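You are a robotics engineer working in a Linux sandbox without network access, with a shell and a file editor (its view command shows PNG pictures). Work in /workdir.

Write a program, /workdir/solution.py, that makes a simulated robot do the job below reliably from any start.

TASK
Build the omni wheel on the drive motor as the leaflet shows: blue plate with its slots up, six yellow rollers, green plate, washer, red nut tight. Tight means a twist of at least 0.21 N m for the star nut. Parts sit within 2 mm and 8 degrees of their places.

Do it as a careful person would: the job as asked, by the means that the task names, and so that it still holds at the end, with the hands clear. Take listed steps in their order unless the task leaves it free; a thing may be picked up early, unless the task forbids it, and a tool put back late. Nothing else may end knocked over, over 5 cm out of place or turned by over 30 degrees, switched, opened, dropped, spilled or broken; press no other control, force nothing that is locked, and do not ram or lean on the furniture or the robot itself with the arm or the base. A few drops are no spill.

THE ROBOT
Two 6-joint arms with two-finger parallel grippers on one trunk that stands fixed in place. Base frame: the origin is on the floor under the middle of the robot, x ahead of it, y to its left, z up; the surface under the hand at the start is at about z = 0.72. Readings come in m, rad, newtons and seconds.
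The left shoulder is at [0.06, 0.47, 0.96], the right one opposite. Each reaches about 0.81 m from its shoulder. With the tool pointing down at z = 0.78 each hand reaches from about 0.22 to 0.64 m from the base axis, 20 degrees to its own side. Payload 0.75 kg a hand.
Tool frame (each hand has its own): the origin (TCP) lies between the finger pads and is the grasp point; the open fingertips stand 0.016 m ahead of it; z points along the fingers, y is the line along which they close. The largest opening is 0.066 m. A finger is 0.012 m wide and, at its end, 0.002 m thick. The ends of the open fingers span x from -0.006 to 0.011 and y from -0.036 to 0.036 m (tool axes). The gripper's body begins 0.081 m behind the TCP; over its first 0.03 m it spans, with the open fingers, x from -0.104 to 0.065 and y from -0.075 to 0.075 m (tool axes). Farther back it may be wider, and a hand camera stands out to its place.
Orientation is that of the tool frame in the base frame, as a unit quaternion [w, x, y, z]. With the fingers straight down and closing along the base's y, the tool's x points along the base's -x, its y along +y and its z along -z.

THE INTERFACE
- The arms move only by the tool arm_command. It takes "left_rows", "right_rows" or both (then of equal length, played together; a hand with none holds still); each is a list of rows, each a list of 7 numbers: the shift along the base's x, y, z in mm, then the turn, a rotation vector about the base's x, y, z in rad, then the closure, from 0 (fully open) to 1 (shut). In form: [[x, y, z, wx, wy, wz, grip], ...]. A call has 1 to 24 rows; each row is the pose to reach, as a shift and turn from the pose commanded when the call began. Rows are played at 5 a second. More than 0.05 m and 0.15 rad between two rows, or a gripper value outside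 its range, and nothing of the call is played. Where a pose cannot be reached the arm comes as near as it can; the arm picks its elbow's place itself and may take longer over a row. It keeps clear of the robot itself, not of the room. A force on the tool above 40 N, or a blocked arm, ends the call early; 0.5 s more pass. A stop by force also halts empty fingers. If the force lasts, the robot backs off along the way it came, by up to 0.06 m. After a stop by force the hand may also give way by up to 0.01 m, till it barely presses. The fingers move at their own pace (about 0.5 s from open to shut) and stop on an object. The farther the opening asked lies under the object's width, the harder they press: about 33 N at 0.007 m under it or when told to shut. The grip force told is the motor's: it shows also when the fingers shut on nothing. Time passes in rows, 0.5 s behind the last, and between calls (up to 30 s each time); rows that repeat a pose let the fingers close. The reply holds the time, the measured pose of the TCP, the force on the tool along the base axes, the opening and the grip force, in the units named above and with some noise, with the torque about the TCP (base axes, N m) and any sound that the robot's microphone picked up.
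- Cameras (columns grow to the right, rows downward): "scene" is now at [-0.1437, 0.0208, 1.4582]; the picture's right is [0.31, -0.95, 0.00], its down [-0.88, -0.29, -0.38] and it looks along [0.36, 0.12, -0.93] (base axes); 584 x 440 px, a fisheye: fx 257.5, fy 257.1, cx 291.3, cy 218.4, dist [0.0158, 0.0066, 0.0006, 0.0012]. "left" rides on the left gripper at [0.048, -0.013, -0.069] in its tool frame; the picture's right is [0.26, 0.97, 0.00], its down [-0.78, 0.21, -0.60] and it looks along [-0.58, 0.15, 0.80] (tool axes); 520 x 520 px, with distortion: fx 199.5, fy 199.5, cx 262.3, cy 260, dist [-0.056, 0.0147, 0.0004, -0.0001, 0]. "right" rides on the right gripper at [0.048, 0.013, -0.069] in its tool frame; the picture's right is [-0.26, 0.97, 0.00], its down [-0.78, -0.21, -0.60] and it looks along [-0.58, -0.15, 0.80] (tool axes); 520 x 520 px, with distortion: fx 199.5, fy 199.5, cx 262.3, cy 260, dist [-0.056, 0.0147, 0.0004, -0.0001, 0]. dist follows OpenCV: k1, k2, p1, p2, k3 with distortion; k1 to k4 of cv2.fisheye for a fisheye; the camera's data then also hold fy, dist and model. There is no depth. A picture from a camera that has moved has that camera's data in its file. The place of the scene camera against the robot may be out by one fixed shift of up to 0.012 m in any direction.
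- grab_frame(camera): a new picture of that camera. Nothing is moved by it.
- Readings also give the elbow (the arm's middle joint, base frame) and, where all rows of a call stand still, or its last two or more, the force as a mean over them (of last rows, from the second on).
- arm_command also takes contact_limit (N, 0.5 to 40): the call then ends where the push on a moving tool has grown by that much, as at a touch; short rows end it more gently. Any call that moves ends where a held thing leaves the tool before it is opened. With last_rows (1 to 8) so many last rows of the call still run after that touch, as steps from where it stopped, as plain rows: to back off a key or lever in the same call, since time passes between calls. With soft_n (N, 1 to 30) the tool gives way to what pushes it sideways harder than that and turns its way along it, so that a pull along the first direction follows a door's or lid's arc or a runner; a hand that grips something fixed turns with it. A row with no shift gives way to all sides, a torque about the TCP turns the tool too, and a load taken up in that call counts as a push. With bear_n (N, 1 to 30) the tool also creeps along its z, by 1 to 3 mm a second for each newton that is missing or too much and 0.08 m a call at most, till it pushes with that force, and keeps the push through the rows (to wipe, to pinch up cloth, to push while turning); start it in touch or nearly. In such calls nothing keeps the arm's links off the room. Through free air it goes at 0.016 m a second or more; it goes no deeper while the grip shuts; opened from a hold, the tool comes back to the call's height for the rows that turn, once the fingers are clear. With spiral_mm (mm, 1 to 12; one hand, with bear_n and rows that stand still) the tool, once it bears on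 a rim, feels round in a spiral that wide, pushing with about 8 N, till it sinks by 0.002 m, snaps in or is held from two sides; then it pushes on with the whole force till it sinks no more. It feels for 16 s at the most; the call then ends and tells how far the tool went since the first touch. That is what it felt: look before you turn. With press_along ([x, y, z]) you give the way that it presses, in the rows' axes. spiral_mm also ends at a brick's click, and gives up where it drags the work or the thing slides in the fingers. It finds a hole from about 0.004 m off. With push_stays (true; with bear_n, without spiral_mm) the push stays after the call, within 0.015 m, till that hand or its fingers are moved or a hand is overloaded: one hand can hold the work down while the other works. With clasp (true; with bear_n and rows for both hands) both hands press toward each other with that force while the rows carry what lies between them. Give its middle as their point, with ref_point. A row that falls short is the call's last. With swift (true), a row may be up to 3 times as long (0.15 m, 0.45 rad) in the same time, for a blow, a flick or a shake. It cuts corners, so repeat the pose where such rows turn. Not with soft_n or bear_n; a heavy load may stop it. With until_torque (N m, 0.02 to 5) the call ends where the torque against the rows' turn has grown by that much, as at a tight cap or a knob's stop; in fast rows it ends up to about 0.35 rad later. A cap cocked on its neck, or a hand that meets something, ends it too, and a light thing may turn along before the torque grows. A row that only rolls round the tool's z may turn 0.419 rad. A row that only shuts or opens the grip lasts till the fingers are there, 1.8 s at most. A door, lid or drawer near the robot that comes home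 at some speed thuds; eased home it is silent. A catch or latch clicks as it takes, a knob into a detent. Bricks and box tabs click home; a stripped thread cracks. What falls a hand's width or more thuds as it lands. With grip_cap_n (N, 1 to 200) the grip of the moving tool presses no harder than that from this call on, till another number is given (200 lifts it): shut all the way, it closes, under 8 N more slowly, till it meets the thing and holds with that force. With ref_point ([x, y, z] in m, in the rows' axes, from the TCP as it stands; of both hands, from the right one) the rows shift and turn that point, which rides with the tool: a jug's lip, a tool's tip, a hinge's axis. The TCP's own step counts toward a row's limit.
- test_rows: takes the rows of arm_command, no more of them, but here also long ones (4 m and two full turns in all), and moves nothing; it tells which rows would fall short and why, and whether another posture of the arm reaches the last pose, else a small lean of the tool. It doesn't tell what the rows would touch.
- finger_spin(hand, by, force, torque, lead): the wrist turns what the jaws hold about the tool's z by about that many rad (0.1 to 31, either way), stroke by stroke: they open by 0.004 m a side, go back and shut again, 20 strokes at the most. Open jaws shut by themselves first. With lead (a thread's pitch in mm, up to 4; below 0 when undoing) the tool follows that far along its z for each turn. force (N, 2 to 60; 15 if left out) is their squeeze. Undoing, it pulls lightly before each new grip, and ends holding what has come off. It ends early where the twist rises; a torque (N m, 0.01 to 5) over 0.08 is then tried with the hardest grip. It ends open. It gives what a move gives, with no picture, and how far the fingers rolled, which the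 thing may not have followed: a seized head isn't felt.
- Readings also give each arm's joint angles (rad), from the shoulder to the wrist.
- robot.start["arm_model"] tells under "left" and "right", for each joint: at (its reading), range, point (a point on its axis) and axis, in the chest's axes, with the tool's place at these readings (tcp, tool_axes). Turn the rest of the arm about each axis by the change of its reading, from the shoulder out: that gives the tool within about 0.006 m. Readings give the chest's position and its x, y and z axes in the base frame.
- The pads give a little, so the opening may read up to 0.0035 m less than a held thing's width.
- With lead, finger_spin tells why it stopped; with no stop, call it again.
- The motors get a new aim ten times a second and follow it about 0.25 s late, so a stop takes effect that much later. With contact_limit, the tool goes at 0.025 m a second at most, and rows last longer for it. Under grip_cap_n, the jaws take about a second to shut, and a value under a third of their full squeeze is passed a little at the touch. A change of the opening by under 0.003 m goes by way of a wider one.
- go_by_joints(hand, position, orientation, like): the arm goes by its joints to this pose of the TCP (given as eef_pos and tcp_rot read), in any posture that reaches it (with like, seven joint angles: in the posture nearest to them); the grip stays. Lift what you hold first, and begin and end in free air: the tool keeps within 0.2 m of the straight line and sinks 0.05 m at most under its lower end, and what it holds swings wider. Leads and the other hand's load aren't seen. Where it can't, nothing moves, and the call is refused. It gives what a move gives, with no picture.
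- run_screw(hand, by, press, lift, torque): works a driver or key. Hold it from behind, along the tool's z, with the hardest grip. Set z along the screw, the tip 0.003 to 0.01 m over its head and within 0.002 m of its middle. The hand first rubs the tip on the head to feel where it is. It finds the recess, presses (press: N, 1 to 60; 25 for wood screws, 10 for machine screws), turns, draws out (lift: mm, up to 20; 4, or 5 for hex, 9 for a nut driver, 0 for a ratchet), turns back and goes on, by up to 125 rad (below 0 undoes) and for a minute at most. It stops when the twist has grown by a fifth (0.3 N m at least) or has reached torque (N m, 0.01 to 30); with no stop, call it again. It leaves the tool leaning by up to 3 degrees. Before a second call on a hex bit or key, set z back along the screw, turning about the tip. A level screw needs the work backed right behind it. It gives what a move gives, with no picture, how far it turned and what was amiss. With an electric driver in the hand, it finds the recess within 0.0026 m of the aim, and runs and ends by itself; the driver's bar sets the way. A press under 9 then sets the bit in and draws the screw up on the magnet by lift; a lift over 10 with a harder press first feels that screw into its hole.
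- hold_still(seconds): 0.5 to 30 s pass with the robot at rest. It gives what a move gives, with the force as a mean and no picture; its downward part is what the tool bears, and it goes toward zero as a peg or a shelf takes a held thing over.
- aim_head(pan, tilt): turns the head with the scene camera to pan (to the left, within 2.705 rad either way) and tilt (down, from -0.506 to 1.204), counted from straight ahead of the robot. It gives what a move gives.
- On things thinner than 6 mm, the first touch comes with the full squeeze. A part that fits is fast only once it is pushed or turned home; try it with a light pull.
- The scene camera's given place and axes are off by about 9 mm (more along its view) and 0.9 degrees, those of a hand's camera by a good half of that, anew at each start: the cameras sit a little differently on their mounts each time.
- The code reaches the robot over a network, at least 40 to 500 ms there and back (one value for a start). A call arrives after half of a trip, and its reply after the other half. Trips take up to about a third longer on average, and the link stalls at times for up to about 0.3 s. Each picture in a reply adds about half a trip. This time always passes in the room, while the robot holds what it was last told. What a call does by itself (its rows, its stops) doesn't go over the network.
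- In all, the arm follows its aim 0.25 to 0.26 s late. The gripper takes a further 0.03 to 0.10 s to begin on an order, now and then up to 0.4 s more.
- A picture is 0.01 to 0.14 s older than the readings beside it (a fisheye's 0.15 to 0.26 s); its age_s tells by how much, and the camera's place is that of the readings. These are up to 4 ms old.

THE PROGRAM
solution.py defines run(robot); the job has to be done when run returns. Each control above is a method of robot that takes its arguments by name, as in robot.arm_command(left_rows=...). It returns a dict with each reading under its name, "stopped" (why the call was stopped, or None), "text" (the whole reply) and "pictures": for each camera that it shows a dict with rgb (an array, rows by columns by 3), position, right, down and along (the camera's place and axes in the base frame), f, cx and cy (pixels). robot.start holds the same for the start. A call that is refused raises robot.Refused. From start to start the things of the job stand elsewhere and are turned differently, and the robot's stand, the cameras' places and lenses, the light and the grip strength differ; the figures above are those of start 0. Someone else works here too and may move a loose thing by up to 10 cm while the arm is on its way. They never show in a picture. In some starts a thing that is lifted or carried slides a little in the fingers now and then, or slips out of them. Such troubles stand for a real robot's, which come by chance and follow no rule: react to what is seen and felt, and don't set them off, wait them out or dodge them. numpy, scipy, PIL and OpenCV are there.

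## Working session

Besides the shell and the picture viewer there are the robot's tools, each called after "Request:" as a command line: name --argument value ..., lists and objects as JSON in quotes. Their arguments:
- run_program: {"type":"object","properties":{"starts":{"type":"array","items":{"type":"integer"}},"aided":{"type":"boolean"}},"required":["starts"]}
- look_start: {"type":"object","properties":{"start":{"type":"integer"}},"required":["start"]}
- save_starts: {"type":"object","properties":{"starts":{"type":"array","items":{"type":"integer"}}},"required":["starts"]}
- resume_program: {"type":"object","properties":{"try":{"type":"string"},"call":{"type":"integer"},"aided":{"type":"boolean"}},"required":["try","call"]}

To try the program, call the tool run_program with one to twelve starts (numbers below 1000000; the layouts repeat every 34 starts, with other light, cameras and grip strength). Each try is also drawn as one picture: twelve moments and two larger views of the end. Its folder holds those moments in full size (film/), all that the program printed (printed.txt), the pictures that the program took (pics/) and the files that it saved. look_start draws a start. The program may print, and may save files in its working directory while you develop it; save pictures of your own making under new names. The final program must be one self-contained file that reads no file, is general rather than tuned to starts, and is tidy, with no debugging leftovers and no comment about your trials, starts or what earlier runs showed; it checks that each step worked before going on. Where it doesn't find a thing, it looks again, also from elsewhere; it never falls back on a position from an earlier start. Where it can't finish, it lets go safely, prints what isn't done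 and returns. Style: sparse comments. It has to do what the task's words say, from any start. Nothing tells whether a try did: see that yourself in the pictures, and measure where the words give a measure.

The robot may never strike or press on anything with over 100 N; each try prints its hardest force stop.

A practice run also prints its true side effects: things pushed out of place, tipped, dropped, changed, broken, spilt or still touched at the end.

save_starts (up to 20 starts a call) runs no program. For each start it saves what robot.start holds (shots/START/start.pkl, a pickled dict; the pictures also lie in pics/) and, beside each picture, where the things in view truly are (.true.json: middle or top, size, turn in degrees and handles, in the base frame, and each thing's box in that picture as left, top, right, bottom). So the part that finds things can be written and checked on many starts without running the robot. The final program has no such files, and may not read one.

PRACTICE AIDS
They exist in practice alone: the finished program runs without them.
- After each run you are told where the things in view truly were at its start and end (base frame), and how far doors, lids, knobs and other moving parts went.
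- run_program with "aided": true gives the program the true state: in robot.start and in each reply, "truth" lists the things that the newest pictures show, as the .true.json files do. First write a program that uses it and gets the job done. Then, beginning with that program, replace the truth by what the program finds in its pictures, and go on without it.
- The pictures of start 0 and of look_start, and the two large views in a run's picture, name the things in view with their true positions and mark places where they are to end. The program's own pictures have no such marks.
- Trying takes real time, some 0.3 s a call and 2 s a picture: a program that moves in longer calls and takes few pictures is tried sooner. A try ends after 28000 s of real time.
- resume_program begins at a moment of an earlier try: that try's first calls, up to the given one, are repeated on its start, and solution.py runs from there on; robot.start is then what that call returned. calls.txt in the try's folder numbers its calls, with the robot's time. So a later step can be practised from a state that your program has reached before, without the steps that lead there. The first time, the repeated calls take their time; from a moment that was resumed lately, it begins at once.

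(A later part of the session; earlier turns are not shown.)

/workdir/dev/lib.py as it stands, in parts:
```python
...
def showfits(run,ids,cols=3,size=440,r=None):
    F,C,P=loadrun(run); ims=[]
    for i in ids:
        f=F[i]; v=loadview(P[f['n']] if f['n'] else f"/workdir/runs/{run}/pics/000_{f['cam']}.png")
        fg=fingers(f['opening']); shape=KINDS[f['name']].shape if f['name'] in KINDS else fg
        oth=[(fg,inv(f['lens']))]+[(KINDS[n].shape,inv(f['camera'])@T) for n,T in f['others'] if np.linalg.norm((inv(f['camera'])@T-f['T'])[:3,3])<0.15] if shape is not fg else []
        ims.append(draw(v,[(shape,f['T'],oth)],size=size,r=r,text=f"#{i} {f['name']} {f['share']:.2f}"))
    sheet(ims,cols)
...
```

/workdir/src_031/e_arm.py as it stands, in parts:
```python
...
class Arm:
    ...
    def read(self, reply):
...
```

View /workdir/runs/031_start155/film.png

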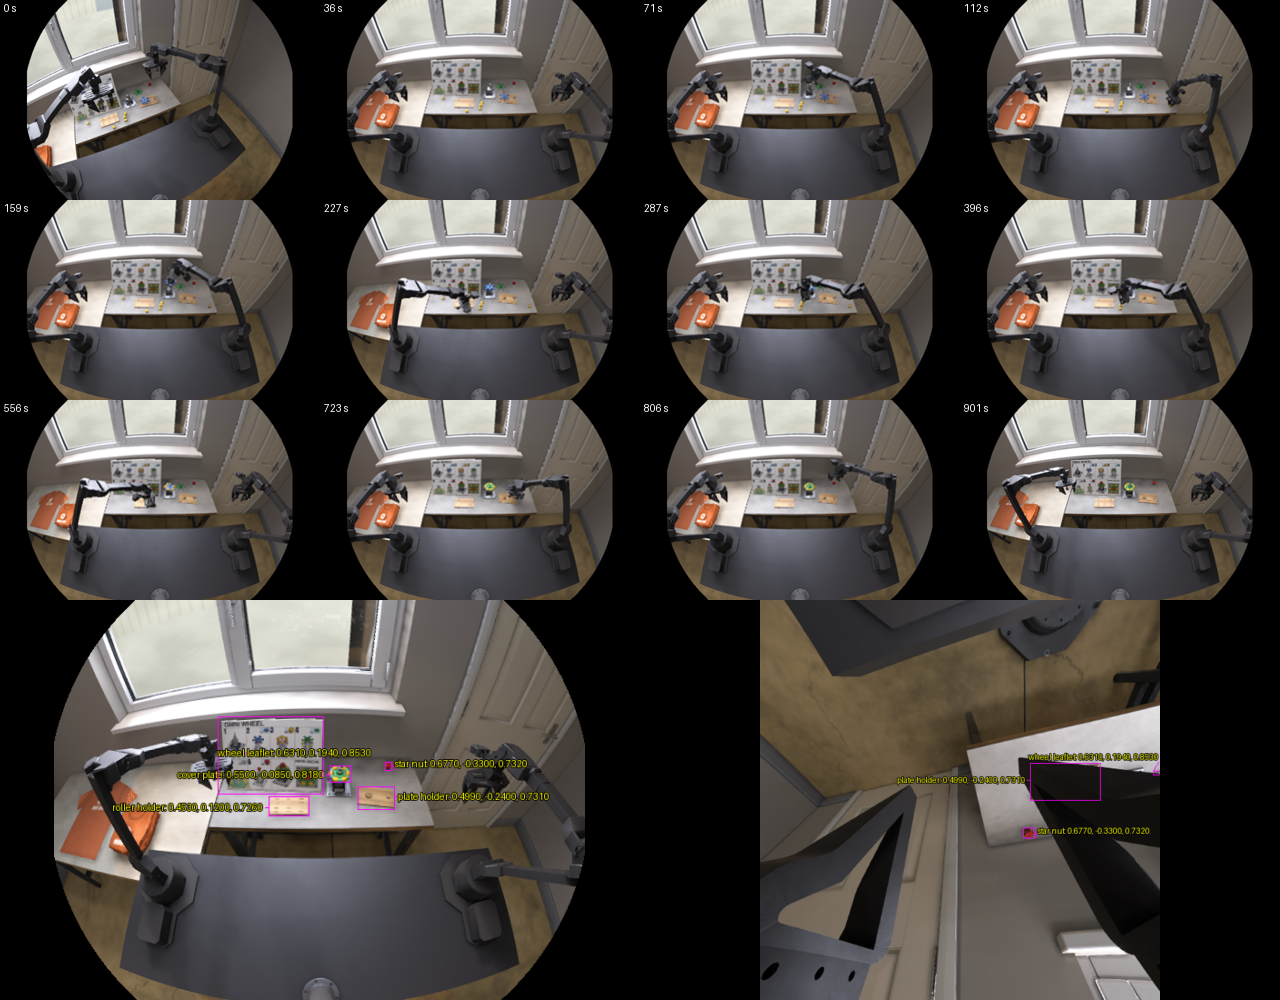

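```bash
cd /workdir; sed -n 695,775p runs/031_start155/log.txt | cut -c1-190; grep -n "def showfits" -A25 dev/lib.py; ls runs/031_start155/pics | tail -70 | head -30
```

```text
 430   727 closed 0.0248 26.9
 431   729   follow r err [0.5, -0.3, 0.1, -0.0, -0.1, -0.2] half [4.8, 12.6, 6.4, 1.0, 1.1, 5.3] bend 1.49
 432      fit#164 washer pic 432 share 0.81 n 35 odd 1 blur 2.3 d [0.5, 0.1, 0.3, 2.4, -0.4, -0.1]
 432   729 held [-1.8, 0.3, -1.6, -0.2, 1.4, 0.2] washer@[489.0, -295.7, 779.2] yaw 1.2 tilt 1.8
 432   729 checkpoint
 432   729 route 3 0.04
 433   734   follow r err [0.3, -0.4, 1.3, 0.2, -0.2, -0.5] half [4.8, 12.6, 6.4, 1.0, 1.1, 5.3] bend 0.83
 434      fit#165 washer pic 434 share 0.91 n 40 odd 6 blur 0.7 d [-0.2, 0.0, -0.1, -0.4, 1.2, 2.2]
 434   734 held [-1.5, -0.5, -1.6, -1.9, 0.6, 1.0] washer@[546.8, -87.3, 877.6] yaw 74.9 tilt 2.2
 434      fit#166 motor pic 434 share 0.78 n 93 odd 1 blur 1.7 d [-1.3, -0.8, 0.4, -0.0, -0.2, -0.2]
 435   736   follow r err [0.4, 0.0, 0.4, -0.1, -0.1, 0.4] half [4.8, 12.7, 6.4, 0.9, 1.2, 5.2] bend 0.81
 436   738   slide [-0.6, -0.1, -6.4] extra [0.4, 0.1, 0.1] err [0.5, 0.0, 0.2] | q-pred [-0.5, -0.9, 1.9, -0.2, -4.1, -0.6] pred [0, 6, 11, -1, -15, 3]
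 437      fit#167 washer pic 437 share 0.85 n 37 odd 0 blur 0.7 d [-0.0, 0.0, 0.0, -0.2, 0.3, 0.5]
 437   738 held [-1.5, -0.6, -1.6, -2.3, 0.3, 1.1] washer@[547.2, -86.5, 855.4] yaw 75.8 tilt 0.4
 437      fit#168 motor pic 437 share 0.76 n 107 odd 0 blur 0.4 d [0.1, -0.0, -0.0, 0.1, -0.0, -0.0]
 437   738 gate [-0.6, 0.1, -0.2, -0.4, 0.2, -0.4]
 438   740   slide [-0.8, -0.1, -5.0] extra [0.3, 0.2, -0.1] err [0.1, -0.2, -0.5] | q-pred [-0.4, -0.6, 3.2, -0.5, -3.8, -0.1] pred [1, 4, 9, -1, -11, 3]
 439   741   slide [-0.2, 0.1, -2.7] extra [0.1, 0.0, -0.5] err [-0.1, -0.2, -1.3] | q-pred [-0.4, 0.4, 3.9, 0.5, -4.4, -0.4] pred [0, 3, 3, -1, -5, 2]
 439   741 landed [0.1, 0.2, 1.3, -0.4, 0.1, -0.4]
 440   743   slide [0.1, 0.2, -6.9] extra [0.0, 0.1, -0.6] err [0.0, 0.1, 4.8] | q-pred [0.7, -7.7, -0.7, -1.6, 5.2, 0.5] pred [0, 10, 4, -2, -13, 3]
 441   744   slide [-0.0, -0.1, -13.8] extra [0.0, 0.1, 0.0] err [1.5, 0.9, 9.7] | q-pred [-0.1, -13.2, -5.2, -2.3, 7.2, -1.2] pred [0, 17, 16, -2, -33, 6]
 441   744 wiggle 10.04745035045007
 442   750 wiggled 6.672742978165225
 442   750 down 6.672742978165225
 444   754   follow r err [0.2, -0.1, -3.0, -0.2, 0.2, -0.4] half [4.9, 12.7, 6.4, 0.9, 1.2, 5.2] bend 0.77
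 446      fit#169 washer pic 446 share 0.38 n 12 odd 8 blur 2.2 d [-2.4, -3.5, 1.1, -0.1, 0.3, 0.6]
 446      fit#170 washer pic 446 share 0.75 n 33 odd 8 blur 6.3 d [-1.1, -2.1, -12.3, -3.0, -2.7, -3.0]
 446   756 route 2 0.04
 447   760   follow r err [1.7, 0.3, 0.9, 0.4, -0.1, -0.2] half [4.9, 12.7, 6.4, 0.9, 1.2, 5.2] bend 0.64
 448      fit#171 motor pic 448 share 0.71 n 130 odd 2 blur 1.1 d [0.9, 0.3, 0.6, -0.1, -0.0, 0.1]
 448      fit#172 washer pic 448 share 0.00 n 0 odd 9 blur 2.9 d [-0.9, -7.2, 1.8, -1.5, 0.3, 0.2]
 448      fit#173 washer pic 448 share 0.66 n 20 odd 6 blur 6.1 d [-0.5, -6.3, -6.4, -1.1, -4.8, -7.9]
 448   760 route 2 0.04
 449   764   follow r err [-2.0, -1.3, 0.2, -0.6, 0.1, 0.1] half [4.7, 12.6, 5.7, 0.9, 1.4, 5.4] bend 0.65
 450      fit#174 motor pic 450 share 0.70 n 129 odd 1 blur 1.1 d [-1.0, 0.4, 0.6, -0.0, -0.0, -0.1]
 450      fit#175 washer pic 450 share 0.00 n 0 odd 10 blur 3.6 d [-2.5, -8.4, 1.0, -3.0, 1.3, 1.1]
 450      fit#176 washer pic 450 share 0.00 n 0 odd 3 blur 6.3 d [-3.2, -7.7, -1.4, -3.5, 0.3, -0.4]
 450   764 trouble the washer doesn't sit right
 451   767 checkpoint
 451   767 route 2 0.04
 452   771   follow r err [1.9, 0.5, 0.3, -0.1, -0.1, -0.3] half [4.3, 12.6, 4.7, 1.0, 2.3, 5.7] bend 0.70
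 453      fit#177 motor pic 453 share 0.69 n 131 odd 1 blur 1.2 d [0.2, 0.3, 0.6, -0.1, -0.0, 0.0]
 453      fit#178 washer pic 453 share 0.72 n 27 odd 3 blur 4.3 d [-1.1, 1.5, -17.9, -0.0, -0.2, 1.5]
 453      fit#179 washer pic 453 share 0.62 n 28 odd 2 blur 4.3 d [-0.8, 6.2, -26.6, -4.9, 3.0, 2.5]
 453      fit#180 washer pic 453 share 0.51 n 13 odd 5 blur 3.6 d [-6.3, 7.0, -18.3, 4.3, 0.5, 8.2]
 453   771 route 2 0.04
 454   777   follow r err [-1.3, 0.4, 0.3, 0.3, 0.1, 0.4] half [4.2, 13.0, 5.0, 1.0, 2.6, 6.0] bend 0.73
 455      fit#181 motor pic 455 share 0.70 n 128 odd 2 blur 1.1 d [-0.2, 0.1, 0.4, -0.1, 0.1, -0.4]
 455      fit#182 washer pic 455 share 0.65 n 25 odd 3 blur 4.3 d [-1.0, 1.8, -19.3, -0.3, 0.8, -0.7]
 455      fit#183 washer pic 455 share 0.64 n 26 odd 2 blur 4.3 d [-0.6, 2.7, -21.9, 0.3, 2.9, -0.7]
 455      fit#184 washer pic 455 share 0.43 n 9 odd 3 blur 3.6 d [1.9, -2.2, -14.1, 2.1, 1.7, -6.3]
 455   777 route 2 0.04
 456   782   follow r err [2.0, 1.0, 0.3, -0.2, -0.2, -0.3] half [3.9, 12.8, 4.9, 1.8, 3.0, 6.0] bend 0.93
 457      fit#185 motor pic 457 share 0.69 n 135 odd 1 blur 1.1 d [0.1, -0.1, 0.2, 0.1, -0.2, 0.1]
 457      fit#186 washer pic 457 share 0.56 n 20 odd 2 blur 4.3 d [-0.8, 0.1, -12.7, -0.8, -0.7, 0.2]
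 457      fit#187 washer pic 457 share 0.71 n 22 odd 4 blur 4.3 d [-0.9, 13.1, -22.8, 3.7, 0.2, -0.7]
 457      fit#188 washer pic 457 share 0.34 n 10 odd 9 blur 3.6 d [-7.3, 7.4, -4.5, 4.6, 7.4, -1.5]
 457   782 route 2 0.04
 458   785   follow r err [-1.2, 0.3, 0.4, 0.3, -0.1, 0.5] half [3.8, 12.9, 5.0, 2.3, 3.0, 6.0] bend 0.80
 459      fit#189 washer pic 459 share 0.67 n 5 odd 0 blur 3.5 d [0.0, 0.1, -0.3, -0.2, -2.6, 2.2]
 459      fit#190 washer pic 459 share 0.36 n 16 odd 1 blur 3.7 d [-3.2, -3.1, 3.6, 0.0, -0.9, 0.8]
 459      fit#191 washer pic 459 share 0.34 n 11 odd 0 blur 2.8 d [0.2, 0.6, -0.5, 0.1, 0.4, -0.5]
 459      fit#192 washer pic 459 share 0.35 n 16 odd 0 blur 3.9 d [-0.4, -3.0, 1.8, -0.0, -0.5, 0.3]
 459   785 route 3 0.04
 460   789   follow r err [1.3, -1.8, 2.1, 0.4, 0.0, -0.6] half [3.8, 13.9, 6.3, 1.8, 2.9, 5.7] bend 0.86
 461      fit#193 nut pic 461 share 0.99 n 36 odd 0 blur 1.1 d [-1.1, -0.8, 1.4, -0.0, 0.3, -0.1]
 461      fit#194 washer pic 461 share 0.00 n 0 odd 4 blur 3.0 d [3.8, -3.8, -3.4, 0.0, 0.0, 0.0]
 461      fit#195 washer pic 461 share 0.44 n 14 odd 2 blur 3.4 d [5.7, -2.8, 4.3, 0.3, -0.1, 0.0]
 461      fit#196 washer pic 461 share 0.48 n 14 odd 2 blur 3.1 d [3.1, 3.5, -1.2, 0.1, 0.3, -0.4]
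 461      fit#197 washer pic 461 share 0.41 n 12 odd 6 blur 3.3 d [7.0, 2.9, 2.0, 0.0, -1.0, 0.1]
 461   789 route 2 0.04
 462   792   follow r err [-0.3, 1.0, 1.2, 0.0, -0.3, 0.2] half [3.4, 14.4, 6.6, 1.3, 3.0, 4.6] bend 1.22
 463      fit#198 washer pic 463 share 0.56 n 16 odd 1 blur 3.0 d [3.1, 3.3, -8.8, -0.3, -0.5, 0.2]
 463      fit#199 washer pic 463 share 0.59 n 9 odd 0 blur 2.4 d [0.4, -0.2, 5.8, 0.4, 0.0, -0.2]
 463      fit#200 washer pic 463 share 0.57 n 1 odd 0 blur 2.3 d [0.7, -0.1, 1.6, -0.0, 0.2, -0.2]
 463      fit#201 washer pic 463 share 0.54 n 16 odd 2 blur 2.8 d [5.8, 6.7, -16.4, -0.2, -0.5, -0.0]
 463   792 route 2 0.04
 464   795   follow r err [-1.3, 3.1, -1.7, 0.0, 0.2, 0.1] half [2.9, 14.1, 6.7, 1.3, 3.0, 4.5] bend 1.00
 465      fit#202 washer pic 465 share 0.00 n 0 odd 0 blur 2.7 d [0.0, 0.0, 0.0, 0.0, 0.0, 0.0]
 465      fit#203 washer pic 465 share 0.35 n 5 odd 0 blur 2.9 d [0.9, 0.9, 1.4, -0.0, -1.3, 1.1]
 465      fit#204 washer pic 465 share 0.59 n 5 odd 2 blur 2.8 d [4.6, 3.6, 0.1, 0.1, -1.6, 1.1]
90:def showfits(run,ids,cols=3,size=440,r=None):
91-    F,C,P=loadrun(run); ims=[]
92-    for i in ids:
93-        f=F[i]; v=loadview(P[f['n']] if f['n'] else f"/workdir/runs/{run}/pics/000_{f['cam']}.png")
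94-        fg=fingers(f['opening']); shape=KINDS[f['name']].shape if f['name'] in KINDS else fg
95-        oth=[(fg,inv(f['lens']))]+[(KINDS[n].shape,inv(f['camera'])@T) for n,T in f['others'] if np.linalg.norm((inv(f['camera'])@T-f['T'])[:3,3])<0.15] if shape is not fg else []
96-        ims.append(draw(v,[(shape,f['T'],oth)],size=size,r=r,text=f"#{i} {f['name']} {f['share']:.2f}"))
97-    sheet(ims,cols)
98-import io
99-def loadck(run,n):
100-    import __main__
101-    d={k:v for k,v in globals().items() if isinstance(v,(Kind,Shape,Grip)) or (isinstance(v,type) and v.__module__==Job.__module__)}
102-    for k,v in list(d.items()):
103-        if isinstance(v,Kind): d.update({f'{k}.{i}':g for i,g in enumerate(v.grips)})
104-    class U(pickle.Unpickler):
105-        def persistent_load(s,n): return None if n=='robot' else d[n]
106-    return U(open(f'/workdir/runs/{run}/ck{n}.pkl','rb')).load()
480_right.json
480_right.png
482_right.json
482_right.png
485_right.json
485_right.png
494_right.json
494_right.png
496_right.json
496_right.png
499_right.json
499_right.png
502_right.json
502_right.png
504_right.json
504_right.png
506_right.json
506_right.png
508_right.json
508_right.png
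510_right.json
510_right.png
512_right.json
512_right.png
514_right.json
514_right.png
516_right.json
516_right.png
518_right.json
518_right.png
```

```bash
cd /workdir; cat src/h_gauge.py
```

```text
# ---------------------------------------------------------------- where things truly are

class Thing:
    """A part at pose T: in the base frame, or in the tool's frame of the arm that holds it."""

    def __init__(self, kind, T):
        self.kind, self.T, self.holder = kind, T, None

    def place(self):
        return self.holder.tool() @ self.T if self.holder else self.T


def tilt_motor(view, fit, others, prior):
    """Tries a fit of the motor at other tilts, for its base may match while its shaft doesn't."""
    def worth(fit):
        d = gap(prior[0], fit.T)
        shaft = fit_shape(view, SHAFT, fit.T, None, others, (fit.T, 1e14 * np.eye(6)), (2,))
        return fit.share + 0.25 * shaft.share - 0.003 * d @ prior[1] @ d

    tilts = np.vstack([ring(tilt * DEG, n) for tilt, n in ((1.3, 6), (2.6, 10), (4, 12), (5.5, 14))])
    for _ in range(3):
        starts = [slide_outline(view, MOTOR.shape, fit.T @ pose(R=rot([*tilt, 0])), None, others, 4) for tilt in tilts]
        starts = sorted(starts, key=lambda start: -start[0])[:8]
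        best = max((fit_shape(view, MOTOR.shape, T, None, others, prior, (4, 3, 2, 2)) for _, T in starts), key=worth)
        if worth(best) < worth(fit) + 0.01:
            break
        fit = best
    return fit


class Gauge:
    """A Kalman filter over the poses of things and the errors of the arms.

    An arm's errors are its joints' offsets, its camera's mount and its stand."""

    ERRORS = np.array([12, 8, 8, 45, 30, 45] + [5, 5, 5, 7, 7, 7] + [4, 4, 2, 5, 5, 1]) * 1e-3
    WANDER = np.array([1, 1.5, 1.5, 2, 2, 2]) * 1e-3

    def __init__(self, arms):
        self.arms, self.things = list(arms), []
        self.P = np.diag(np.tile(self.ERRORS, len(self.arms)) ** 2)
        self.lens = {arm.name: arm.mount for arm in self.arms}
        self.seen_at = {arm.name: arm.q for arm in self.arms}

    def slot(self, thing):
        first = 18 * len(self.arms) + 6 * self.things.index(thing)
        return slice(first, first + 6)

    def forget(self, thing):
        if thing in self.things:
            keep = np.delete(np.arange(len(self.P)), self.slot(thing))
            self.P = self.P[np.ix_(keep, keep)]
            self.things.remove(thing)

    def expect(self, thing, spread, along=np.zeros(3)):
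        """Starts a thing afresh, with these standard deviations in mm and mrad, and one more along a line."""
        self.forget(thing)
        self.things.append(thing)
        self.P = np.pad(self.P, (0, 6))
        self.P[-6:-3, -6:-3] = np.outer(along, along)
        self.loosen(thing, spread)

    def loosen(self, thing, spread):
        self.P[self.slot(thing), self.slot(thing)] += np.diag((np.array(spread) * 1e-3) ** 2)

    def distrust(self, arm):
        first = 18 * self.arms.index(arm)
        self.P[first:first + 18, first:first + 18] += np.diag((0.4 * self.ERRORS) ** 2)

    def tie(self, thing, other, spread):
        """Starts a thing afresh that sits on another."""
        self.expect(thing, spread)
        J = np.eye(len(self.P))
        J[self.slot(thing), self.slot(other)] = lever(other.T[:3, 3], thing.T[:3, 3])
        self.P = J @ self.P @ J.T

    def camera(self, arm):
        return arm.tool() @ self.lens[arm.name]

    def take(self, arm, picture):
        view = View(picture)
        first = 18 * self.arms.index(arm)
        travel = np.abs(arm.q - self.seen_at[arm.name]).max()
        self.P[first:first + 6, first:first + 6] += np.diag(self.WANDER ** 2 * min(travel, 1.0) + 1e-4 ** 2)
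        self.seen_at[arm.name] = arm.q
        view.arm, view.T = arm, self.camera(arm)
        view.fingers = fingers(arm.opening)
        return view

    def predict(self, arm, thing):
        """A thing's pose in the camera's frame, and its Jacobian; no thing means the fingers."""
        tool, axes, points = arm.true.frames(arm.q)
        camera = tool @ self.lens[arm.name]
        place = thing.place() if thing else tool
        at, first = place[:3, 3], 18 * self.arms.index(arm)
        from_tool = np.kron(np.eye(2), tool[:3, :3])
        J = np.zeros((6, len(self.P)))
        J[:, first + 6:first + 12] = -lever(camera[:3, 3], at) @ from_tool
        if thing and thing.holder:
            J[:, self.slot(thing)] = from_tool
        elif thing:
            J[:, self.slot(thing)] = np.eye(6)
            J[:, first:first + 6] = -np.c_[np.cross(axes, at - points), axes].T
            J[:, first + 12:first + 18] = -lever(points[0], at)
        return inv(camera) @ place, np.kron(np.eye(2), camera[:3, :3].T) @ J

    def update(self, J, info, pull):
        gain = self.P @ J.T @ np.linalg.inv(np.eye(len(J)) + info @ J @ self.P @ J.T)
        step = gain @ pull
        self.P -= gain @ info @ J @ self.P
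        self.P = (self.P + self.P.T) / 2
        for arm, d in zip(self.arms, step[:18 * len(self.arms)].reshape(-1, 18)):
            arm.true.offset = arm.true.offset + d[:6]
            self.lens[arm.name] = nudged(self.lens[arm.name], d[6:12])
            arm.true.shoulder = arm.true.shoulder + d[12:15]
            arm.true.stand = rot(d[15:]) @ arm.true.stand
        for thing in self.things:
            thing.T = nudged(thing.T, step[self.slot(thing)])

    def level(self, thing):
        """Takes a thing that is nearly level to be level, and to lie on the table or pedestal if it seems about to."""
        rows = np.eye(len(self.P))[self.slot(thing)]
        axes = thing.T[:3, :1 if thing.kind is ROLLER else 2].T
        if np.abs(axes[:, 2]).max() < 0.17:
            self.update(np.cross(axes, UP) @ rows[3:], np.eye(len(axes)) / 0.015 ** 2, -axes[:, 2] / 0.015 ** 2)
        height = thing.T[2, 3] - thing.kind.rest - TABLE
        if thing.kind is WASHER and -4.5 * MM < height - PEDESTAL < 20 * MM:
            miss = PEDESTAL - 0.5 * MM - height
        elif thing.kind is WASHER and height < 5.5 * MM:
            miss = -height
        elif height < -3.5 * MM:
            miss = -1.5 * MM - height
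        else:
            return
        self.update(rows[2:3], np.eye(1) / (1.5 * MM) ** 2, np.array([miss]) / (1.5 * MM) ** 2)

    def in_the_way(self, view, thing):
        """Shapes that may hide a thing, with their poses in the camera's frame."""
        back = inv(self.camera(view.arm))
        near = [t for t in self.things if t is not thing and (
            t.holder is view.arm or np.linalg.norm(t.place()[:2, 3] - thing.place()[:2, 3]) < 0.12)]
        return [(view.fingers, inv(self.lens[view.arm.name]))] + [(t.kind.shape, back @ t.place()) for t in near]

    def in_sight(self, view, thing, margin=40):
        """The share of a thing's outline that nothing known hides."""
        T, shape = self.predict(view.arm, thing)[0], thing.kind.shape
        p = T[:3, 3]
        if p[2] < 0.02 or np.linalg.norm(p) > 0.34 - margin * MM or not view.inside(view.project(p), margin):
            return 0.0
        return len(outline(view, shape, T, self.in_the_way(view, thing))[0]) / max(len(outline(view, shape, T)[0]), 1)

    def shows(self, view, thing):
        """Whether the picture has a thing's colour where it should be; None if that place is hidden."""
        X = apply(self.predict(view.arm, thing)[0], 0.6 * thing.kind.shape.points[::5])
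        uv, far = view.project(X), np.linalg.norm(X, axis=1)
        seen = view.inside(uv) & (X[:, 2] > 0.02)
        for shape, T in self.in_the_way(view, thing):
            seen &= shape.reach_from_camera(T, unit(X)) > far - 0.4 * thing.kind.radius
        if seen.mean() < 0.3:
            return None
        return bool((view.sample(view.colour(thing.kind.colour), uv[seen]) > 0.3).mean() > 0.45)

    def match(self, view, thing, turns=np.zeros((1, 3)), askew=False):
        """Fits a thing, or the fingers, around where it is expected, without taking the result in.

        turns are the rotations by which the thing may differ from that; askew is for the motor as seen
        by an arm whose errors aren't known yet."""
        T, J = self.predict(view.arm, thing)
        far = np.linalg.norm(T[:3, 3])
        shape, colour = (thing.kind.shape, thing.kind.colour) if thing else (view.fingers, None)
        others = self.in_the_way(view, thing) if thing else ()
        # What no picture tells better: the edges' bias, above all along the line of sight.
        bias = max(0.004, 0.35 * far / view.f[0] / shape.size)
        floor = np.diag([(0.0006 * far) ** 2] * 3 + [(0.7 * bias) ** 2] * 3)
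        floor[:3, :3] += bias ** 2 * np.outer(T[:3, 3], T[:3, 3])
        spread = J @ self.P @ J.T + floor
        across = np.eye(3) - np.outer(T[:3, 3], T[:3, 3]) / far ** 2
        blur = np.sqrt(np.linalg.eigvalsh(across @ spread[:3, :3] @ across)[-1]) * view.f[0] / far
        starts, spans = [(T, T)], (3, 2, 2)

        def possible(T):
            # The green hub has nearly the washer's outline, and seen from its edge any line has.
            return shape is not WASHER.shape or is_washer(view, T, 0.15)

        if thing is None and blur > 1:
            starts, spans = [(start, T) for start in shift_dark_shape(view, shape, T)], (4, 3, 3, 2, 2)
        elif blur > 1 or len(turns) > 1:
            turned = [nudged(T, np.r_[0, 0, 0, turn @ view.T[:3, :3]]) for turn in turns]
            skews = np.zeros((1, 3))
            if askew and blur > 3:
                skews = 1.2 * (np.indices((4, 4, 4)).reshape(3, -1).T - 1.5) @ np.linalg.cholesky(spread[3:, 3:]).T
            radius = min(3 * blur + 1, 45)
            tries = [(*slide_outline(view, shape, nudged(t, np.r_[0, 0, 0, skew]), colour, others, radius), t)
                     for t in turned for skew in skews]
            starts = [t[1:] for t in sorted(tries, key=lambda t: -t[0] * possible(t[1]))[:3 + len(tries) // 14]]
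            spans = (5, 4, 3, 2, 2)
        firm = np.linalg.inv(spread)
        fits = [(fit_shape(view, shape, start, colour, others, (at, firm), spans), at) for start, at in starts]
        fit, centre = max(fits, key=lambda f: f[0].share * min(f[0].count, 10) * possible(f[0].T))
        if askew:
            fit = tilt_motor(view, fit, others, (centre, firm))
        if shape is MOTOR.shape:
            # Its long edges shine, so that each is off as a whole.
            fit.info = fit.info / 4
        d = gap(centre, fit.T)
        soften = np.linalg.inv(np.eye(6) + fit.info @ floor)
        fit.J, fit.turn, fit.odd = J, np.linalg.solve(T, centre), d @ firm @ d
        fit.info, fit.pull = soften @ fit.info, soften @ (fit.info + firm) @ d
        L("fit", view, thing, fit, d, blur)
        if fit.count < 7 or fit.odd > 40 or not possible(fit.T):
            fit.share = 0.0
        return fit

    def accept(self, view, thing, fit):
        if thing:
            thing.T = thing.T @ fit.turn
        self.update(fit.J, fit.info, fit.pull)
        view.T = self.camera(view.arm)

    def measure(self, view, thing, share=0.55, **options):
        """Looks for a thing where it is expected; says whether it was found there."""
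        fit = self.match(view, thing, **options)
        if fit.share >= share:
            self.accept(view, thing, fit)
        return fit.share >= share

    def find_fingers(self, views, share):
        """Takes in where a camera sees its own fingers, from the picture that shows them best."""
        fit, view = max(((self.match(view, None), view) for view in views), key=lambda f: f[0].share)
        if fit.share >= share:
            self.accept(view, None, fit)
        return fit.share >= share

    def track(self, view, thing):
        """The same for a thing that may have shifted."""
        self.loosen(thing, [0.3, 0.3, 0.3, 10, 10, 10])
        fit, steady = self.match(view, thing), self.P.copy()
        if fit.share < 0.8:
            self.loosen(thing, [4, 4, 4, 120, 120, 120])
            pivots = np.outer(np.arange(-3, 4) * 0.2, view.arm.tool()[:3, 1])
            by_ends = thing.holder and view.arm.grip is BY_ENDS
            if by_ends:
                pivots = np.zeros((1, 3))
            elif thing.holder and not view.arm.grip.final:
                pivots = np.vstack([pivots, np.outer([-0.5, -0.25, 0.25, 0.5], UP)])
            moved = self.match(view, thing, pivots if thing.holder else thing.kind.turns)
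            if moved.share > max(fit.share + 0.17, 0.62):
                if by_ends and (moved.T - fit.T)[2, 3] > 4 * MM:
                    # Glare along an edge makes a roller seem farther off than the fingers could hold it.
                    self.P = steady
                else:
                    self.accept(view, thing, moved)
                return True
            self.P = steady
        if fit.share > 0.45:
            self.accept(view, thing, fit)
        return fit.share > 0.45
```

```bash
cd /workdir; python3 - <<'E'
exec(open('dev/lib.py').read())
showfits('031_start155',[167,169,170,173,176,178,182,186,187],3,400,55)
E
```

```text
(no output)
```

View /workdir/tmp/a.png

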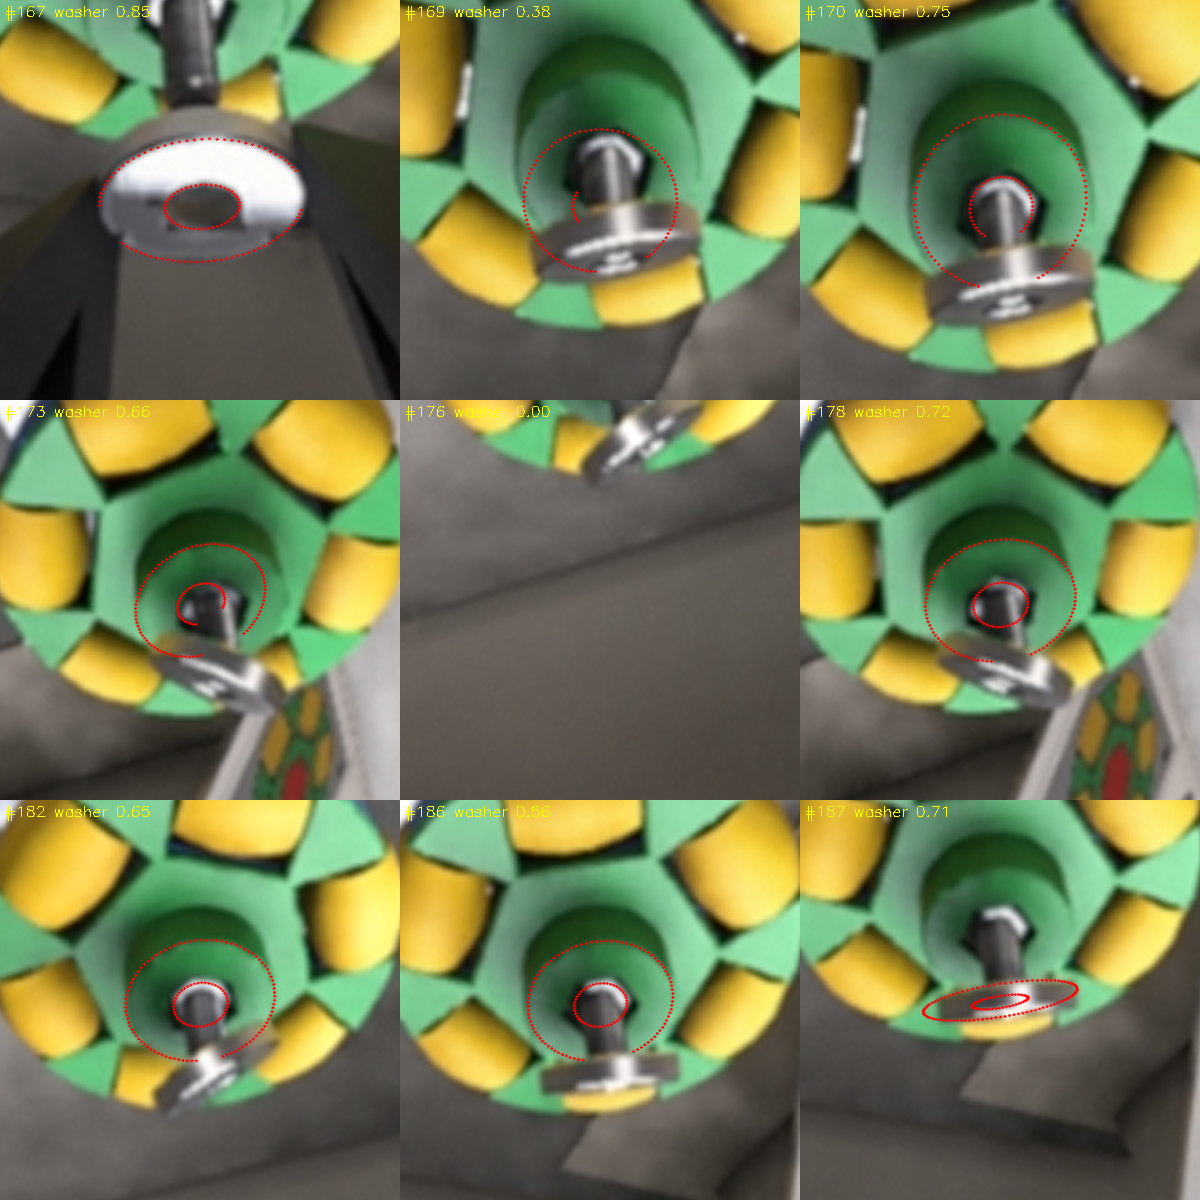

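```bash
cd /workdir; cat src/e_arm.py | sed -n 75,344p; cat src/f_parts.py
```

```text
              - np.arctan2(self.fore * np.sin(bend), self.upper + self.fore * np.cos(bend)))
        q2 = bend + self.crook
        M = (self.stand @ rz(q0) @ ry(q1 + q2 - np.pi / 2)).T @ T[:3, :3] @ self.ahead.T
        return np.array([q0, q1, q2, np.arctan2(M[1, 0], -M[2, 0]), np.arccos(np.clip(M[0, 0], -1, 1)),
                         np.arctan2(M[0, 1], M[0, 2])]) - self.offset

    def ease(self, q):
        """Room in rad to the nearest limit, stretched elbow or straight wrist."""
        if q is None:
            return -1.0
        return min((q - self.limits[:, 0]).min(), (self.limits[:, 1] - q).min(), q[2] - self.crook - 0.2, q[4] - 0.2)


class Hopeless(Exception):
    """The job can't be finished."""


class Trouble(Exception):
    """A step didn't work out."""


class Interrupted(Trouble):
    """A move ended early."""


class Arm:
    """Moves one arm to a fraction of a millimetre by leading each joint through its friction.

    A joint sticks while its aim is within some play around it; the middle and the
    half width of that play are learnt from the moves."""

    WIDE = 0.066
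    PLAY = np.array([4, 10.5, 8, 3, 1.5, 3]) * 1e-3

    def __init__(self, robot, name):
        self.robot, self.name = robot, name
        self.chain = Chain(robot.start["arm_model"][name], np.array(robot.start["chest position"]))
        self.play = np.r_[np.zeros(6), self.PLAY]
        self.doubt = np.diag(np.r_[np.full(6, 0.003), 0.3 * self.PLAY] ** 2)
        self.closure = 0.0
        self.read(robot.start)
        self.sent = self.q.copy()
        self.mount = inv(self.chain.fk(self.q)) @ View(robot.start["pictures"][name]).T
        self.true = copy.deepcopy(self.chain)
        self.held = self.grip = None
        self.adrift = False
        self.knocks = 0

    def read(self, reply):
        q = np.array(reply[self.name + "_joint angles"])[[0, 1, 3, 4, 5, 6]] * self.chain.signs
        turn = Rotation.from_quat(np.roll(reply[self.name + "_tcp_rot"], -1))
        told = pose(reply[self.name + "_eef_pos"], turn.as_matrix())
        trust = np.array([12, 12, 12, 1.5, 1.5, 1.5])
        J = trust[:, None] * self.chain.jacobian(q)
        self.q = q + np.linalg.solve(J.T @ J + np.eye(6), J.T @ (trust * gap(self.chain.fk(q), told)))
        self.opening = reply[self.name + "_opening"]
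        self.squeeze = reply[self.name + "_grip_force"]
        self.reply = reply

    def tool(self):
        return self.true.fk(self.q)

    def middle(self, q):
        return self.play[:6] - self.chain.sag(q)

    def send(self, aims, **options):
        """Plays joint aims as rows."""
        poses = [self.chain.fk(self.sent)]
        for T in map(self.chain.fk, aims):
            d = gap(poses[-1], T)
            n = 1 + int(max(np.linalg.norm(d[:3]) / 0.048, np.linalg.norm(d[3:]) / 0.145))
            poses += [nudged(poses[-1], d * (i + 1) / n) for i in range(n)]
        for i in range(0, len(poses) - 1, 24):
            rows = np.array([gap(poses[i], T) for T in poses[i + 1:i + 25]])
            self.play_rows(rows, **options)
        self.sent = np.array(aims[-1])

    def play_rows(self, rows, **options):
        rows = np.round(rows * [1e3, 1e3, 1e3, 1, 1, 1], 7)
        rows = np.c_[rows, np.full(len(rows), self.closure)]
        self.read(self.robot.arm_command(**{self.name + "_rows": rows.tolist()}, **options))
        if rows[:, 3:6].any():
            # The tool's commanded turn is met only to a few thousandths of a radian, anew each time.
            spread = 0.003 * np.linalg.pinv(self.chain.jacobian(self.q), 0.01)[:, 3:]
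            self.doubt[:6, :6] += spread @ spread.T
        short = "out of reach" in self.reply["text"]
        if self.reply["stopped"] or short:
            self.sent, self.adrift = self.q + short * self.middle(self.q), True
            if "force" in (self.reply["stopped"] or ""):
                self.knocks += 1
                if self.knocks % 3 == 0:
                    raise Hopeless("a hand keeps running into something")
            raise Interrupted(self.reply["stopped"] or "out of reach")

    def pin(self, q):
        """Goes to nearby angles by the robot's own joint move, which pins down the commanded pose."""
        aim = q + self.middle(q)
        T = self.chain.fk(aim)
        x, y, z, w = Rotation.from_matrix(T[:3, :3]).as_quat().tolist()
        with suppress(self.robot.Refused):
            self.read(self.robot.go_by_joints(hand=self.name, position=T[:3, 3].tolist(), orientation=[w, x, y, z],
                                              like=list(self.reply[self.name + "_joint angles"])))
            self.sent = aim
        self.adrift = False
        self.doubt[:6, :6] += np.eye(6) * 0.002 ** 2

    def confirm(self, q, within):
        """Makes sure that the arm has come to about these angles."""
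        if np.linalg.norm(gap(self.chain.fk(q), self.chain.fk(self.q)) * [1, 1, 1, 0.2, 0.2, 0.2]) > within:
            self.adrift = True
            raise Interrupted("the arm is held up")

    def learn(self, before, way):
        """Takes in where the joints came to rest, having last been led this way."""
        travel = np.abs(self.q - before)
        drift = 0.0002 + 0.004 * min(travel.max(), 0.5)
        self.doubt += drift ** 2 * np.diag(np.r_[0.3, 1, 1, 0.3, 0.3, 0.3, np.full(6, 0.05)])
        for j in range(6):
            slack = self.sent[j] - self.q[j] - self.middle(self.q)[j]
            if abs(slack) > self.play[6 + j]:
                side = np.sign(slack)
            elif way[j] and ((self.q[j] - before[j]) * way[j] > 0.0015 or travel[j] > 0.03):
                side = way[j]
            else:
                continue
            h = np.eye(12)[j] + side * np.eye(12)[6 + j]
            gain = self.doubt @ h / (h @ self.doubt @ h + 0.0009 ** 2)
            self.play += gain * (slack - side * self.play[6 + j])
            self.play[:6] = np.clip(self.play[:6], -0.012, 0.012)
            self.play[6:] = np.clip(self.play[6:], 0.3 * self.PLAY, 2 * self.PLAY)
            self.doubt -= np.outer(gain, h @ self.doubt)

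    def lead(self, path):
        """The aims that take the joints through these angles, and the way that each is led last."""
        last, way, aims = self.q, np.zeros(6), []
        for q in path:
            way = np.where(np.abs(q - last) > 2e-4, np.sign(q - last), way)
            if not aims:
                aims.append(last + self.middle(last) + self.play[6:] * way)
            aims.append(q + self.middle(q) + self.play[6:] * way)
            last = q
        return aims, way

    def follow(self, path, free=True, settle=0, **options):
        """Takes the joints through these angles; free says that nothing is touched on the way."""
        if self.adrift:
            self.pin(self.q)
        before, (aims, way) = self.q, self.lead(path)
        self.send(aims + aims[-1:] * settle, **options)
        L("follow", self, path[-1])
        if free:
            self.confirm(path[-1], 14 * MM)
            self.learn(before, way)

    def angles(self, T):
        q = self.true.ik(T)
        if self.chain.ease(q) < -0.1:
            raise Interrupted("out of reach")
        return q

    def glide(self, *poses, pace=0.008, turn=0.06, free=True, **options):
        """Goes along straight lines through these true poses of the tool."""
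        path = []
        for A, B in zip((self.tool(),) + poses, poses):
            d = gap(A, B)
            n = 1 + int(max(np.linalg.norm(d[:3]) / pace, np.linalg.norm(d[3:]) / turn))
            path += [self.angles(nudged(A, d * (i + 1) / n)) for i in range(n)]
        self.follow(path, free, **options)

    def slide(self, goal, point, lax=0.06, free=True):
        """Takes a point of the tool to the goal without commanding a turn, which is the most exact way.

        The higher lax is, the greater a miss is put up with rather than turning a joint back."""
        if self.adrift:
            self.pin(self.q)
        step, start = goal - apply(self.tool(), point), self.chain.fk(self.sent)
        aim = self.chain.ik(shifted(start, step))
        if aim is None:
            raise Interrupted("out of reach")
        q = self.q + aim - self.sent
        end = self.true.fk(q)
        J = lever(end[:3, 3], apply(end, point)) @ self.true.jacobian(q)
        miss = np.r_[apply(end, point) - goal, 0, 0, 0]
        per_shift = np.linalg.inv(self.chain.jacobian(aim))[:, :3]
        slack, load = aim - self.q - self.middle(q), self.sent - self.q - self.middle(self.q)
        low, high = np.minimum(-self.play[6:], load), np.maximum(self.play[6:], load)
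        grid, extra = np.mgrid[-1:1:21j, -1:1:21j, -1:1:21j].reshape(3, -1).T * [2.5, 8, 5] @ rz(q[0]).T * MM, 0
        for scale in (1, 0.2, 0.04):
            extras = extra + scale * grid
            pull = slack + extras @ per_shift.T
            moved = pull - np.clip(pull, low, high)
            off = (miss + (self.q + moved - q) @ J.T) * [1, 1, 0.5, 0.02, 0.02, 0.02]
            best = np.argmin((off ** 2).sum(1) + ((lax * extras) ** 2).sum(1))
            extra = extras[best]
        aim, before = self.chain.ik(shifted(start, step + extra)), self.q
        if aim is None:
            raise Interrupted("out of reach")
        n = 1 + int(np.linalg.norm(step) / 0.004)
        self.play_rows(np.outer(np.minimum(np.arange(1, n + 2) / n, 1), np.r_[step + extra, 0, 0, 0]))
        self.sent = aim
        L("slide", self, before, moved[best], step, extra, apply(self.tool(), point) - goal)
        if free:
            self.confirm(before + moved[best], 7.5 * MM)
            self.learn(before, np.sign(moved[best]))

    def slant(self, T):
        """The drift per height of a descent to T that leaves the most room for correcting it.

        Neither the shoulder nor the elbow should have to turn back on the way."""
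        q = self.angles(T)
        rates = np.linalg.inv(self.true.jacobian(q))[1:3, :3]
        outward = flat(q[0])
        bounds = (rates @ UP) / (rates @ outward)
        drift = (max([-0.3, *bounds[bounds < 0]]) + min([0.3, *bounds[bounds >= 0]])) / 2
        return -outward * np.clip(drift, -0.12, 0.12)

    def land(self, aim, point, gate, look, within):
        """Comes down till a point of the tool is where it would be at the pose aim().

        From gate mm above it, look() may still change the aim."""
        def above(up):
            return shifted(aim(), MM * (up * UP + min(up, 10) * self.slant(aim())))

        def miss(up):
            return gap(self.tool() @ pose(point), above(up) @ pose(point))

        for attempt in range(5):
            self.glide(above(gate + 14), above(gate + 6), pace=0.0045)
            self.slide(apply(above(gate), point), point, 0.15)
            look()
            L("gate", mmdeg(miss(gate)))
            if np.linalg.norm(miss(gate)[:2]) > 3 * MM or np.linalg.norm(miss(gate)[3:]) > 0.035:
                continue
            self.slide(apply(above(0.4 * gate), point), point, 0.12)
            for lax in (0.07, 0.04, 0.04):
                self.slide(apply(aim(), point), point, lax)
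                if np.linalg.norm(miss(0)[:3] * [1, 1, 0.4]) < within * (1 + attempt / 3):
                    L("landed", mmdeg(miss(0)))
                    return
        raise Interrupted("the arm doesn't come to its aim")

    def wiggle(self):
        """Rubs the tool round in a widening circle and to and fro about the vertical, by the wrist alone."""
        a = np.arange(1, 23) * np.pi / 4
        radius = np.interp(a, [0, 12, 16, 18], [1.5, 4.5, 4.5, 1]) * MM
        moves = np.c_[radius * np.cos(a), radius * np.sin(a), 10 * radius * np.sin(0.7 * a)]
        turns = moves @ np.linalg.pinv(self.chain.jacobian(self.q)[[0, 1, 5], 3:], 0.02).T
        self.send([self.sent + np.r_[0, 0, 0, turn] for turn in turns] + [self.sent])

    def rest(self):
        self.read(self.robot.hold_still(seconds=0.5))

    def relax(self):
        """Stops pushing on whatever the tool touches."""
        self.follow([self.q], False)

    def divide(self, a, b, step):
        """Joint angles from a to b, a row apart."""
        poses = [self.chain.fk(q) for q in np.linspace(a, b, 9)]
        rate = max(max(np.linalg.norm(d[:3]) / step, np.linalg.norm(d[3:]) / min(4 * step, 0.12))
                   for d in map(gap, poses, poses[1:]))
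        return list(np.linspace(a, b, 2 + int(8 * rate))[1:])

    def jaws(self, width, **options):
        closure = float(np.clip(1 - width / self.WIDE, 0, 1))
        if closure != self.closure:
            self.closure = closure
            self.play_rows(np.zeros((2, 6)), **options)


# ---------------------------------------------------------------- the parts (sizes in mm)

# The middle of the fingers' end edges in the tool's frame, and half their length.
TIP, TIP_HALF = np.array([3.6, 0, 16.16]) * MM, 4.85 * MM
LEANS = np.array([-15, 0, 8, 16, 23, 29, 35, 40, 45]) * DEG


def finger_section(h):
    """Corners of a finger h mm above its end; y counts outward from where it grips."""
    return [[x, y, 16.16 - h] for x in (-1.24 - 0.363 * h, 8.43 + 0.198 * h) for y in (0.1 * h, 1.62 + 0.451 * h)]


def finger_pieces():
    base = [[x, y, z] for x, z in ((-20, -72), (20, -72), (-26, -55), (27.5, -55), (27.5, -48), (19.5, -38), (-21, -38))
            for y in (0.1 * (16 - z), 28)]
    return [np.array(finger_section(0) + finger_section(66)) * MM, np.array(base) * MM]


def fingers(opening):
    one = [piece + [0, opening / 2, 0] for piece in finger_pieces()]
    return Shape(one + [piece * [1, -1, 1] for piece in one], 1.2 * MM, lambda x, y, z: z > np.where(x > 0, -8, -33))


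class Grip:
    """A way to hold a part; T is the tool's pose in the part's frame.

    The fingers reach down from the height top to low, and their ends lie by ahead beyond the part's middle.
    A grip that isn't final only serves to bring the part nearer."""

    def __init__(self, yaw, lean, ahead, top, low, width, opening, final=True):
        R = facing(yaw, lean)
        tip = rz(yaw) @ [ahead * MM, 0, low * MM + TIP_HALF * abs(np.sin(lean))]
        self.T = pose(tip - R @ TIP, R)
        self.depth, self.width, self.opening, self.final = (top - low) * MM, width * MM, opening * MM, final
        self.skew = 0 if final else 5 * abs(wrap(yaw, np.pi / 2))


class Kind:
    """A kind of part. Its origin lies `rest` above what it stands on; it looks the same every `period`."""

    def __init__(self, name, colour, pieces, rest, radius, height, period, grips=(), spacing=0.8, keep=None):
        self.name, self.colour, self.period, self.grips = name, colour, period, grips
        self.shape = Shape(pieces, spacing * MM, keep, colour is None)
        self.rest, self.radius, self.height = rest * MM, radius * MM, height * MM
        self.twins = [pose(R=rz(a)) for a in np.arange(0, 6.28, period or 15 * DEG)]
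        self.turns = np.outer(np.arange(-6, 6) * period / 12 if period else [0], UP)
        tilts = [rot(flat(a) * tilt * DEG) for tilt, n in ((14, 6), (30, 9), (48, 12)) for a in np.arange(n) * 6.28 / n]
        self.tumbles = np.array([rotvec(R @ rot(turn)) for R in [np.eye(3)] + tilts for turn in self.turns[::2]])


def motor_pieces():
    shaft = np.vstack([prism(hexagon(5.95), 80.15, 104), prism(hexagon(5), 104.9, 104.9)])
    bolts = [prism(ring(3.87, 12) + at, 6.45, 10.9) for at in square(41.4)]
    return [prism(square(50), 0, 6.3), prism(square(1) * [25.7, 25.2], 6.45, 28.5),
            lathe([(17.1, 28.5), (17.1, 42)]), lathe([(18.4, 42), (18.4, 67.9)]), lathe([(13.9, 75.1), (13.9, 80)]),
            shaft, lathe([(3.8, 104.9), (3.8, 123.8), (2.8, 124.8)], 16)] + bolts


def nut_pieces():
    a = np.linspace(-0.5, 0.5, 11) * SIXTH
    side, top = (np.vstack([(r + 1.5 * np.cos(6 * a))[:, None] * np.c_[np.cos(a), np.sin(a)], [0, 0]])
                 for r in (14.8, 13.8))
    return sixfold([np.vstack([prism(side, 14.8, 24), prism(top, 25, 25)])]) + [lathe([(9.8, 0), (9.8, 15.8)], 24)]


def washer_pieces():
    inner, outer = ring(4.6, 24), ring(12.6, 24)
    return [prism([inner[k - 1], inner[k], outer[k - 1], outer[k]], 0, 5) for k in range(24)]


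MOTOR = Kind("motor", None, motor_pieces(), 0, 70, 125, None, spacing=1.2)
SHAFT = Shape(motor_pieces()[4:7], keep=lambda x, y, z: z > 81, creases=True)
BLUE = Kind("blue plate", "blue", sixfold([hex_sector(6.6, 22.56, -8.85, 0), post(22.56, 11.9, 42.5, -8.85, 0)]),
            8.85, 42.5, 9, SIXTH, [Grip(90 * DEG, a, 5.5 * np.tan(a), 0, -7.3, 45.1, 56) for a in LEANS])
GREEN = Kind("green plate", "green", [prism(hexagon(22.65, SIXTH / 2), 0, 3.4), lathe([(14.4, 0), (14.4, 16)], 24)]
             + sixfold([post(22.65, 11.8, 42.5, 0, 3.4)]), 0, 42.5, 16, SIXTH,
             [Grip(yaw * DEG, a, 4 * np.tan(a), 16, 6, 29, 40) for a in LEANS for yaw in (0, 20, 40)])
BY_ENDS = Grip(90 * DEG, 0, 0, 10.5, 3.0, 22.4, 28)
ROLLER = Kind("roller", "yellow", [lathe([(10.5 - 2.3 * s * s, 11.18 * s) for s in np.linspace(-1, 1, 9)])
                                   @ ry(np.pi / 2).T], 10.5, 15.5, 21, np.pi,
              [BY_ENDS]
              + [Grip(yaw * DEG, a, 4 * np.tan(a), 10.5, -3.5, width, width + 9, False)
                 for yaw, width in ((0, 21), (-15, 22), (15, 22), (-30, 23.5), (30, 23.5)) for a in LEANS[1::2]]
              + [Grip(yaw * DEG, 0, 0, 10.5, 3.0, 23.5, 32, False) for yaw in (68, 79, 101, 112)])
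# The grip for a roller in a tight corner, whose pose is searched for each time.
PINCH = Grip(0, 0, 0, 10.5, -2, 23.5, 33, False)
ROLLER.twins = [T @ pose(R=rx(a)) for T in ROLLER.twins for a in np.arange(0, 6.28, 7.5 * DEG)]
# In a hand that leans far, the washer is seen too nearly edge-on to be aimed at the shaft.
WASHER = Kind("washer", None, washer_pieces(), 0, 12.5, 5, None,
              [Grip(0, a, 5 * a, 5, 0.7, 25, 35, a < 25 * DEG) for a in LEANS], keep=lambda x, y, z: z > 4.9)
NUT = Kind("nut", "red", nut_pieces(), 0, 16.3, 25, SIXTH,
           [Grip(0, a, 5 * np.tan(a), 25, 15, 27.5, 41) for a in LEANS]
           + [Grip(yaw * DEG, a, 4 * np.tan(a), 25, 17, 31, 41, False) for yaw in (-20, 20) for a in LEANS[-3:]])

# Heights on the motor's shaft: the blue plate's top, the washer's underside, the nut's before it is turned.
BLUE_TOP, HUB_TOP, NUT_START, PITCH = 89.8 * MM, 106.3 * MM, 119 * MM, 1.25 * MM
POCKET, AXLE_DEPTH = 34 * MM, 2.5 * MM
# The height of the washer's place on its holder.
PEDESTAL = 18.5 * MM
```

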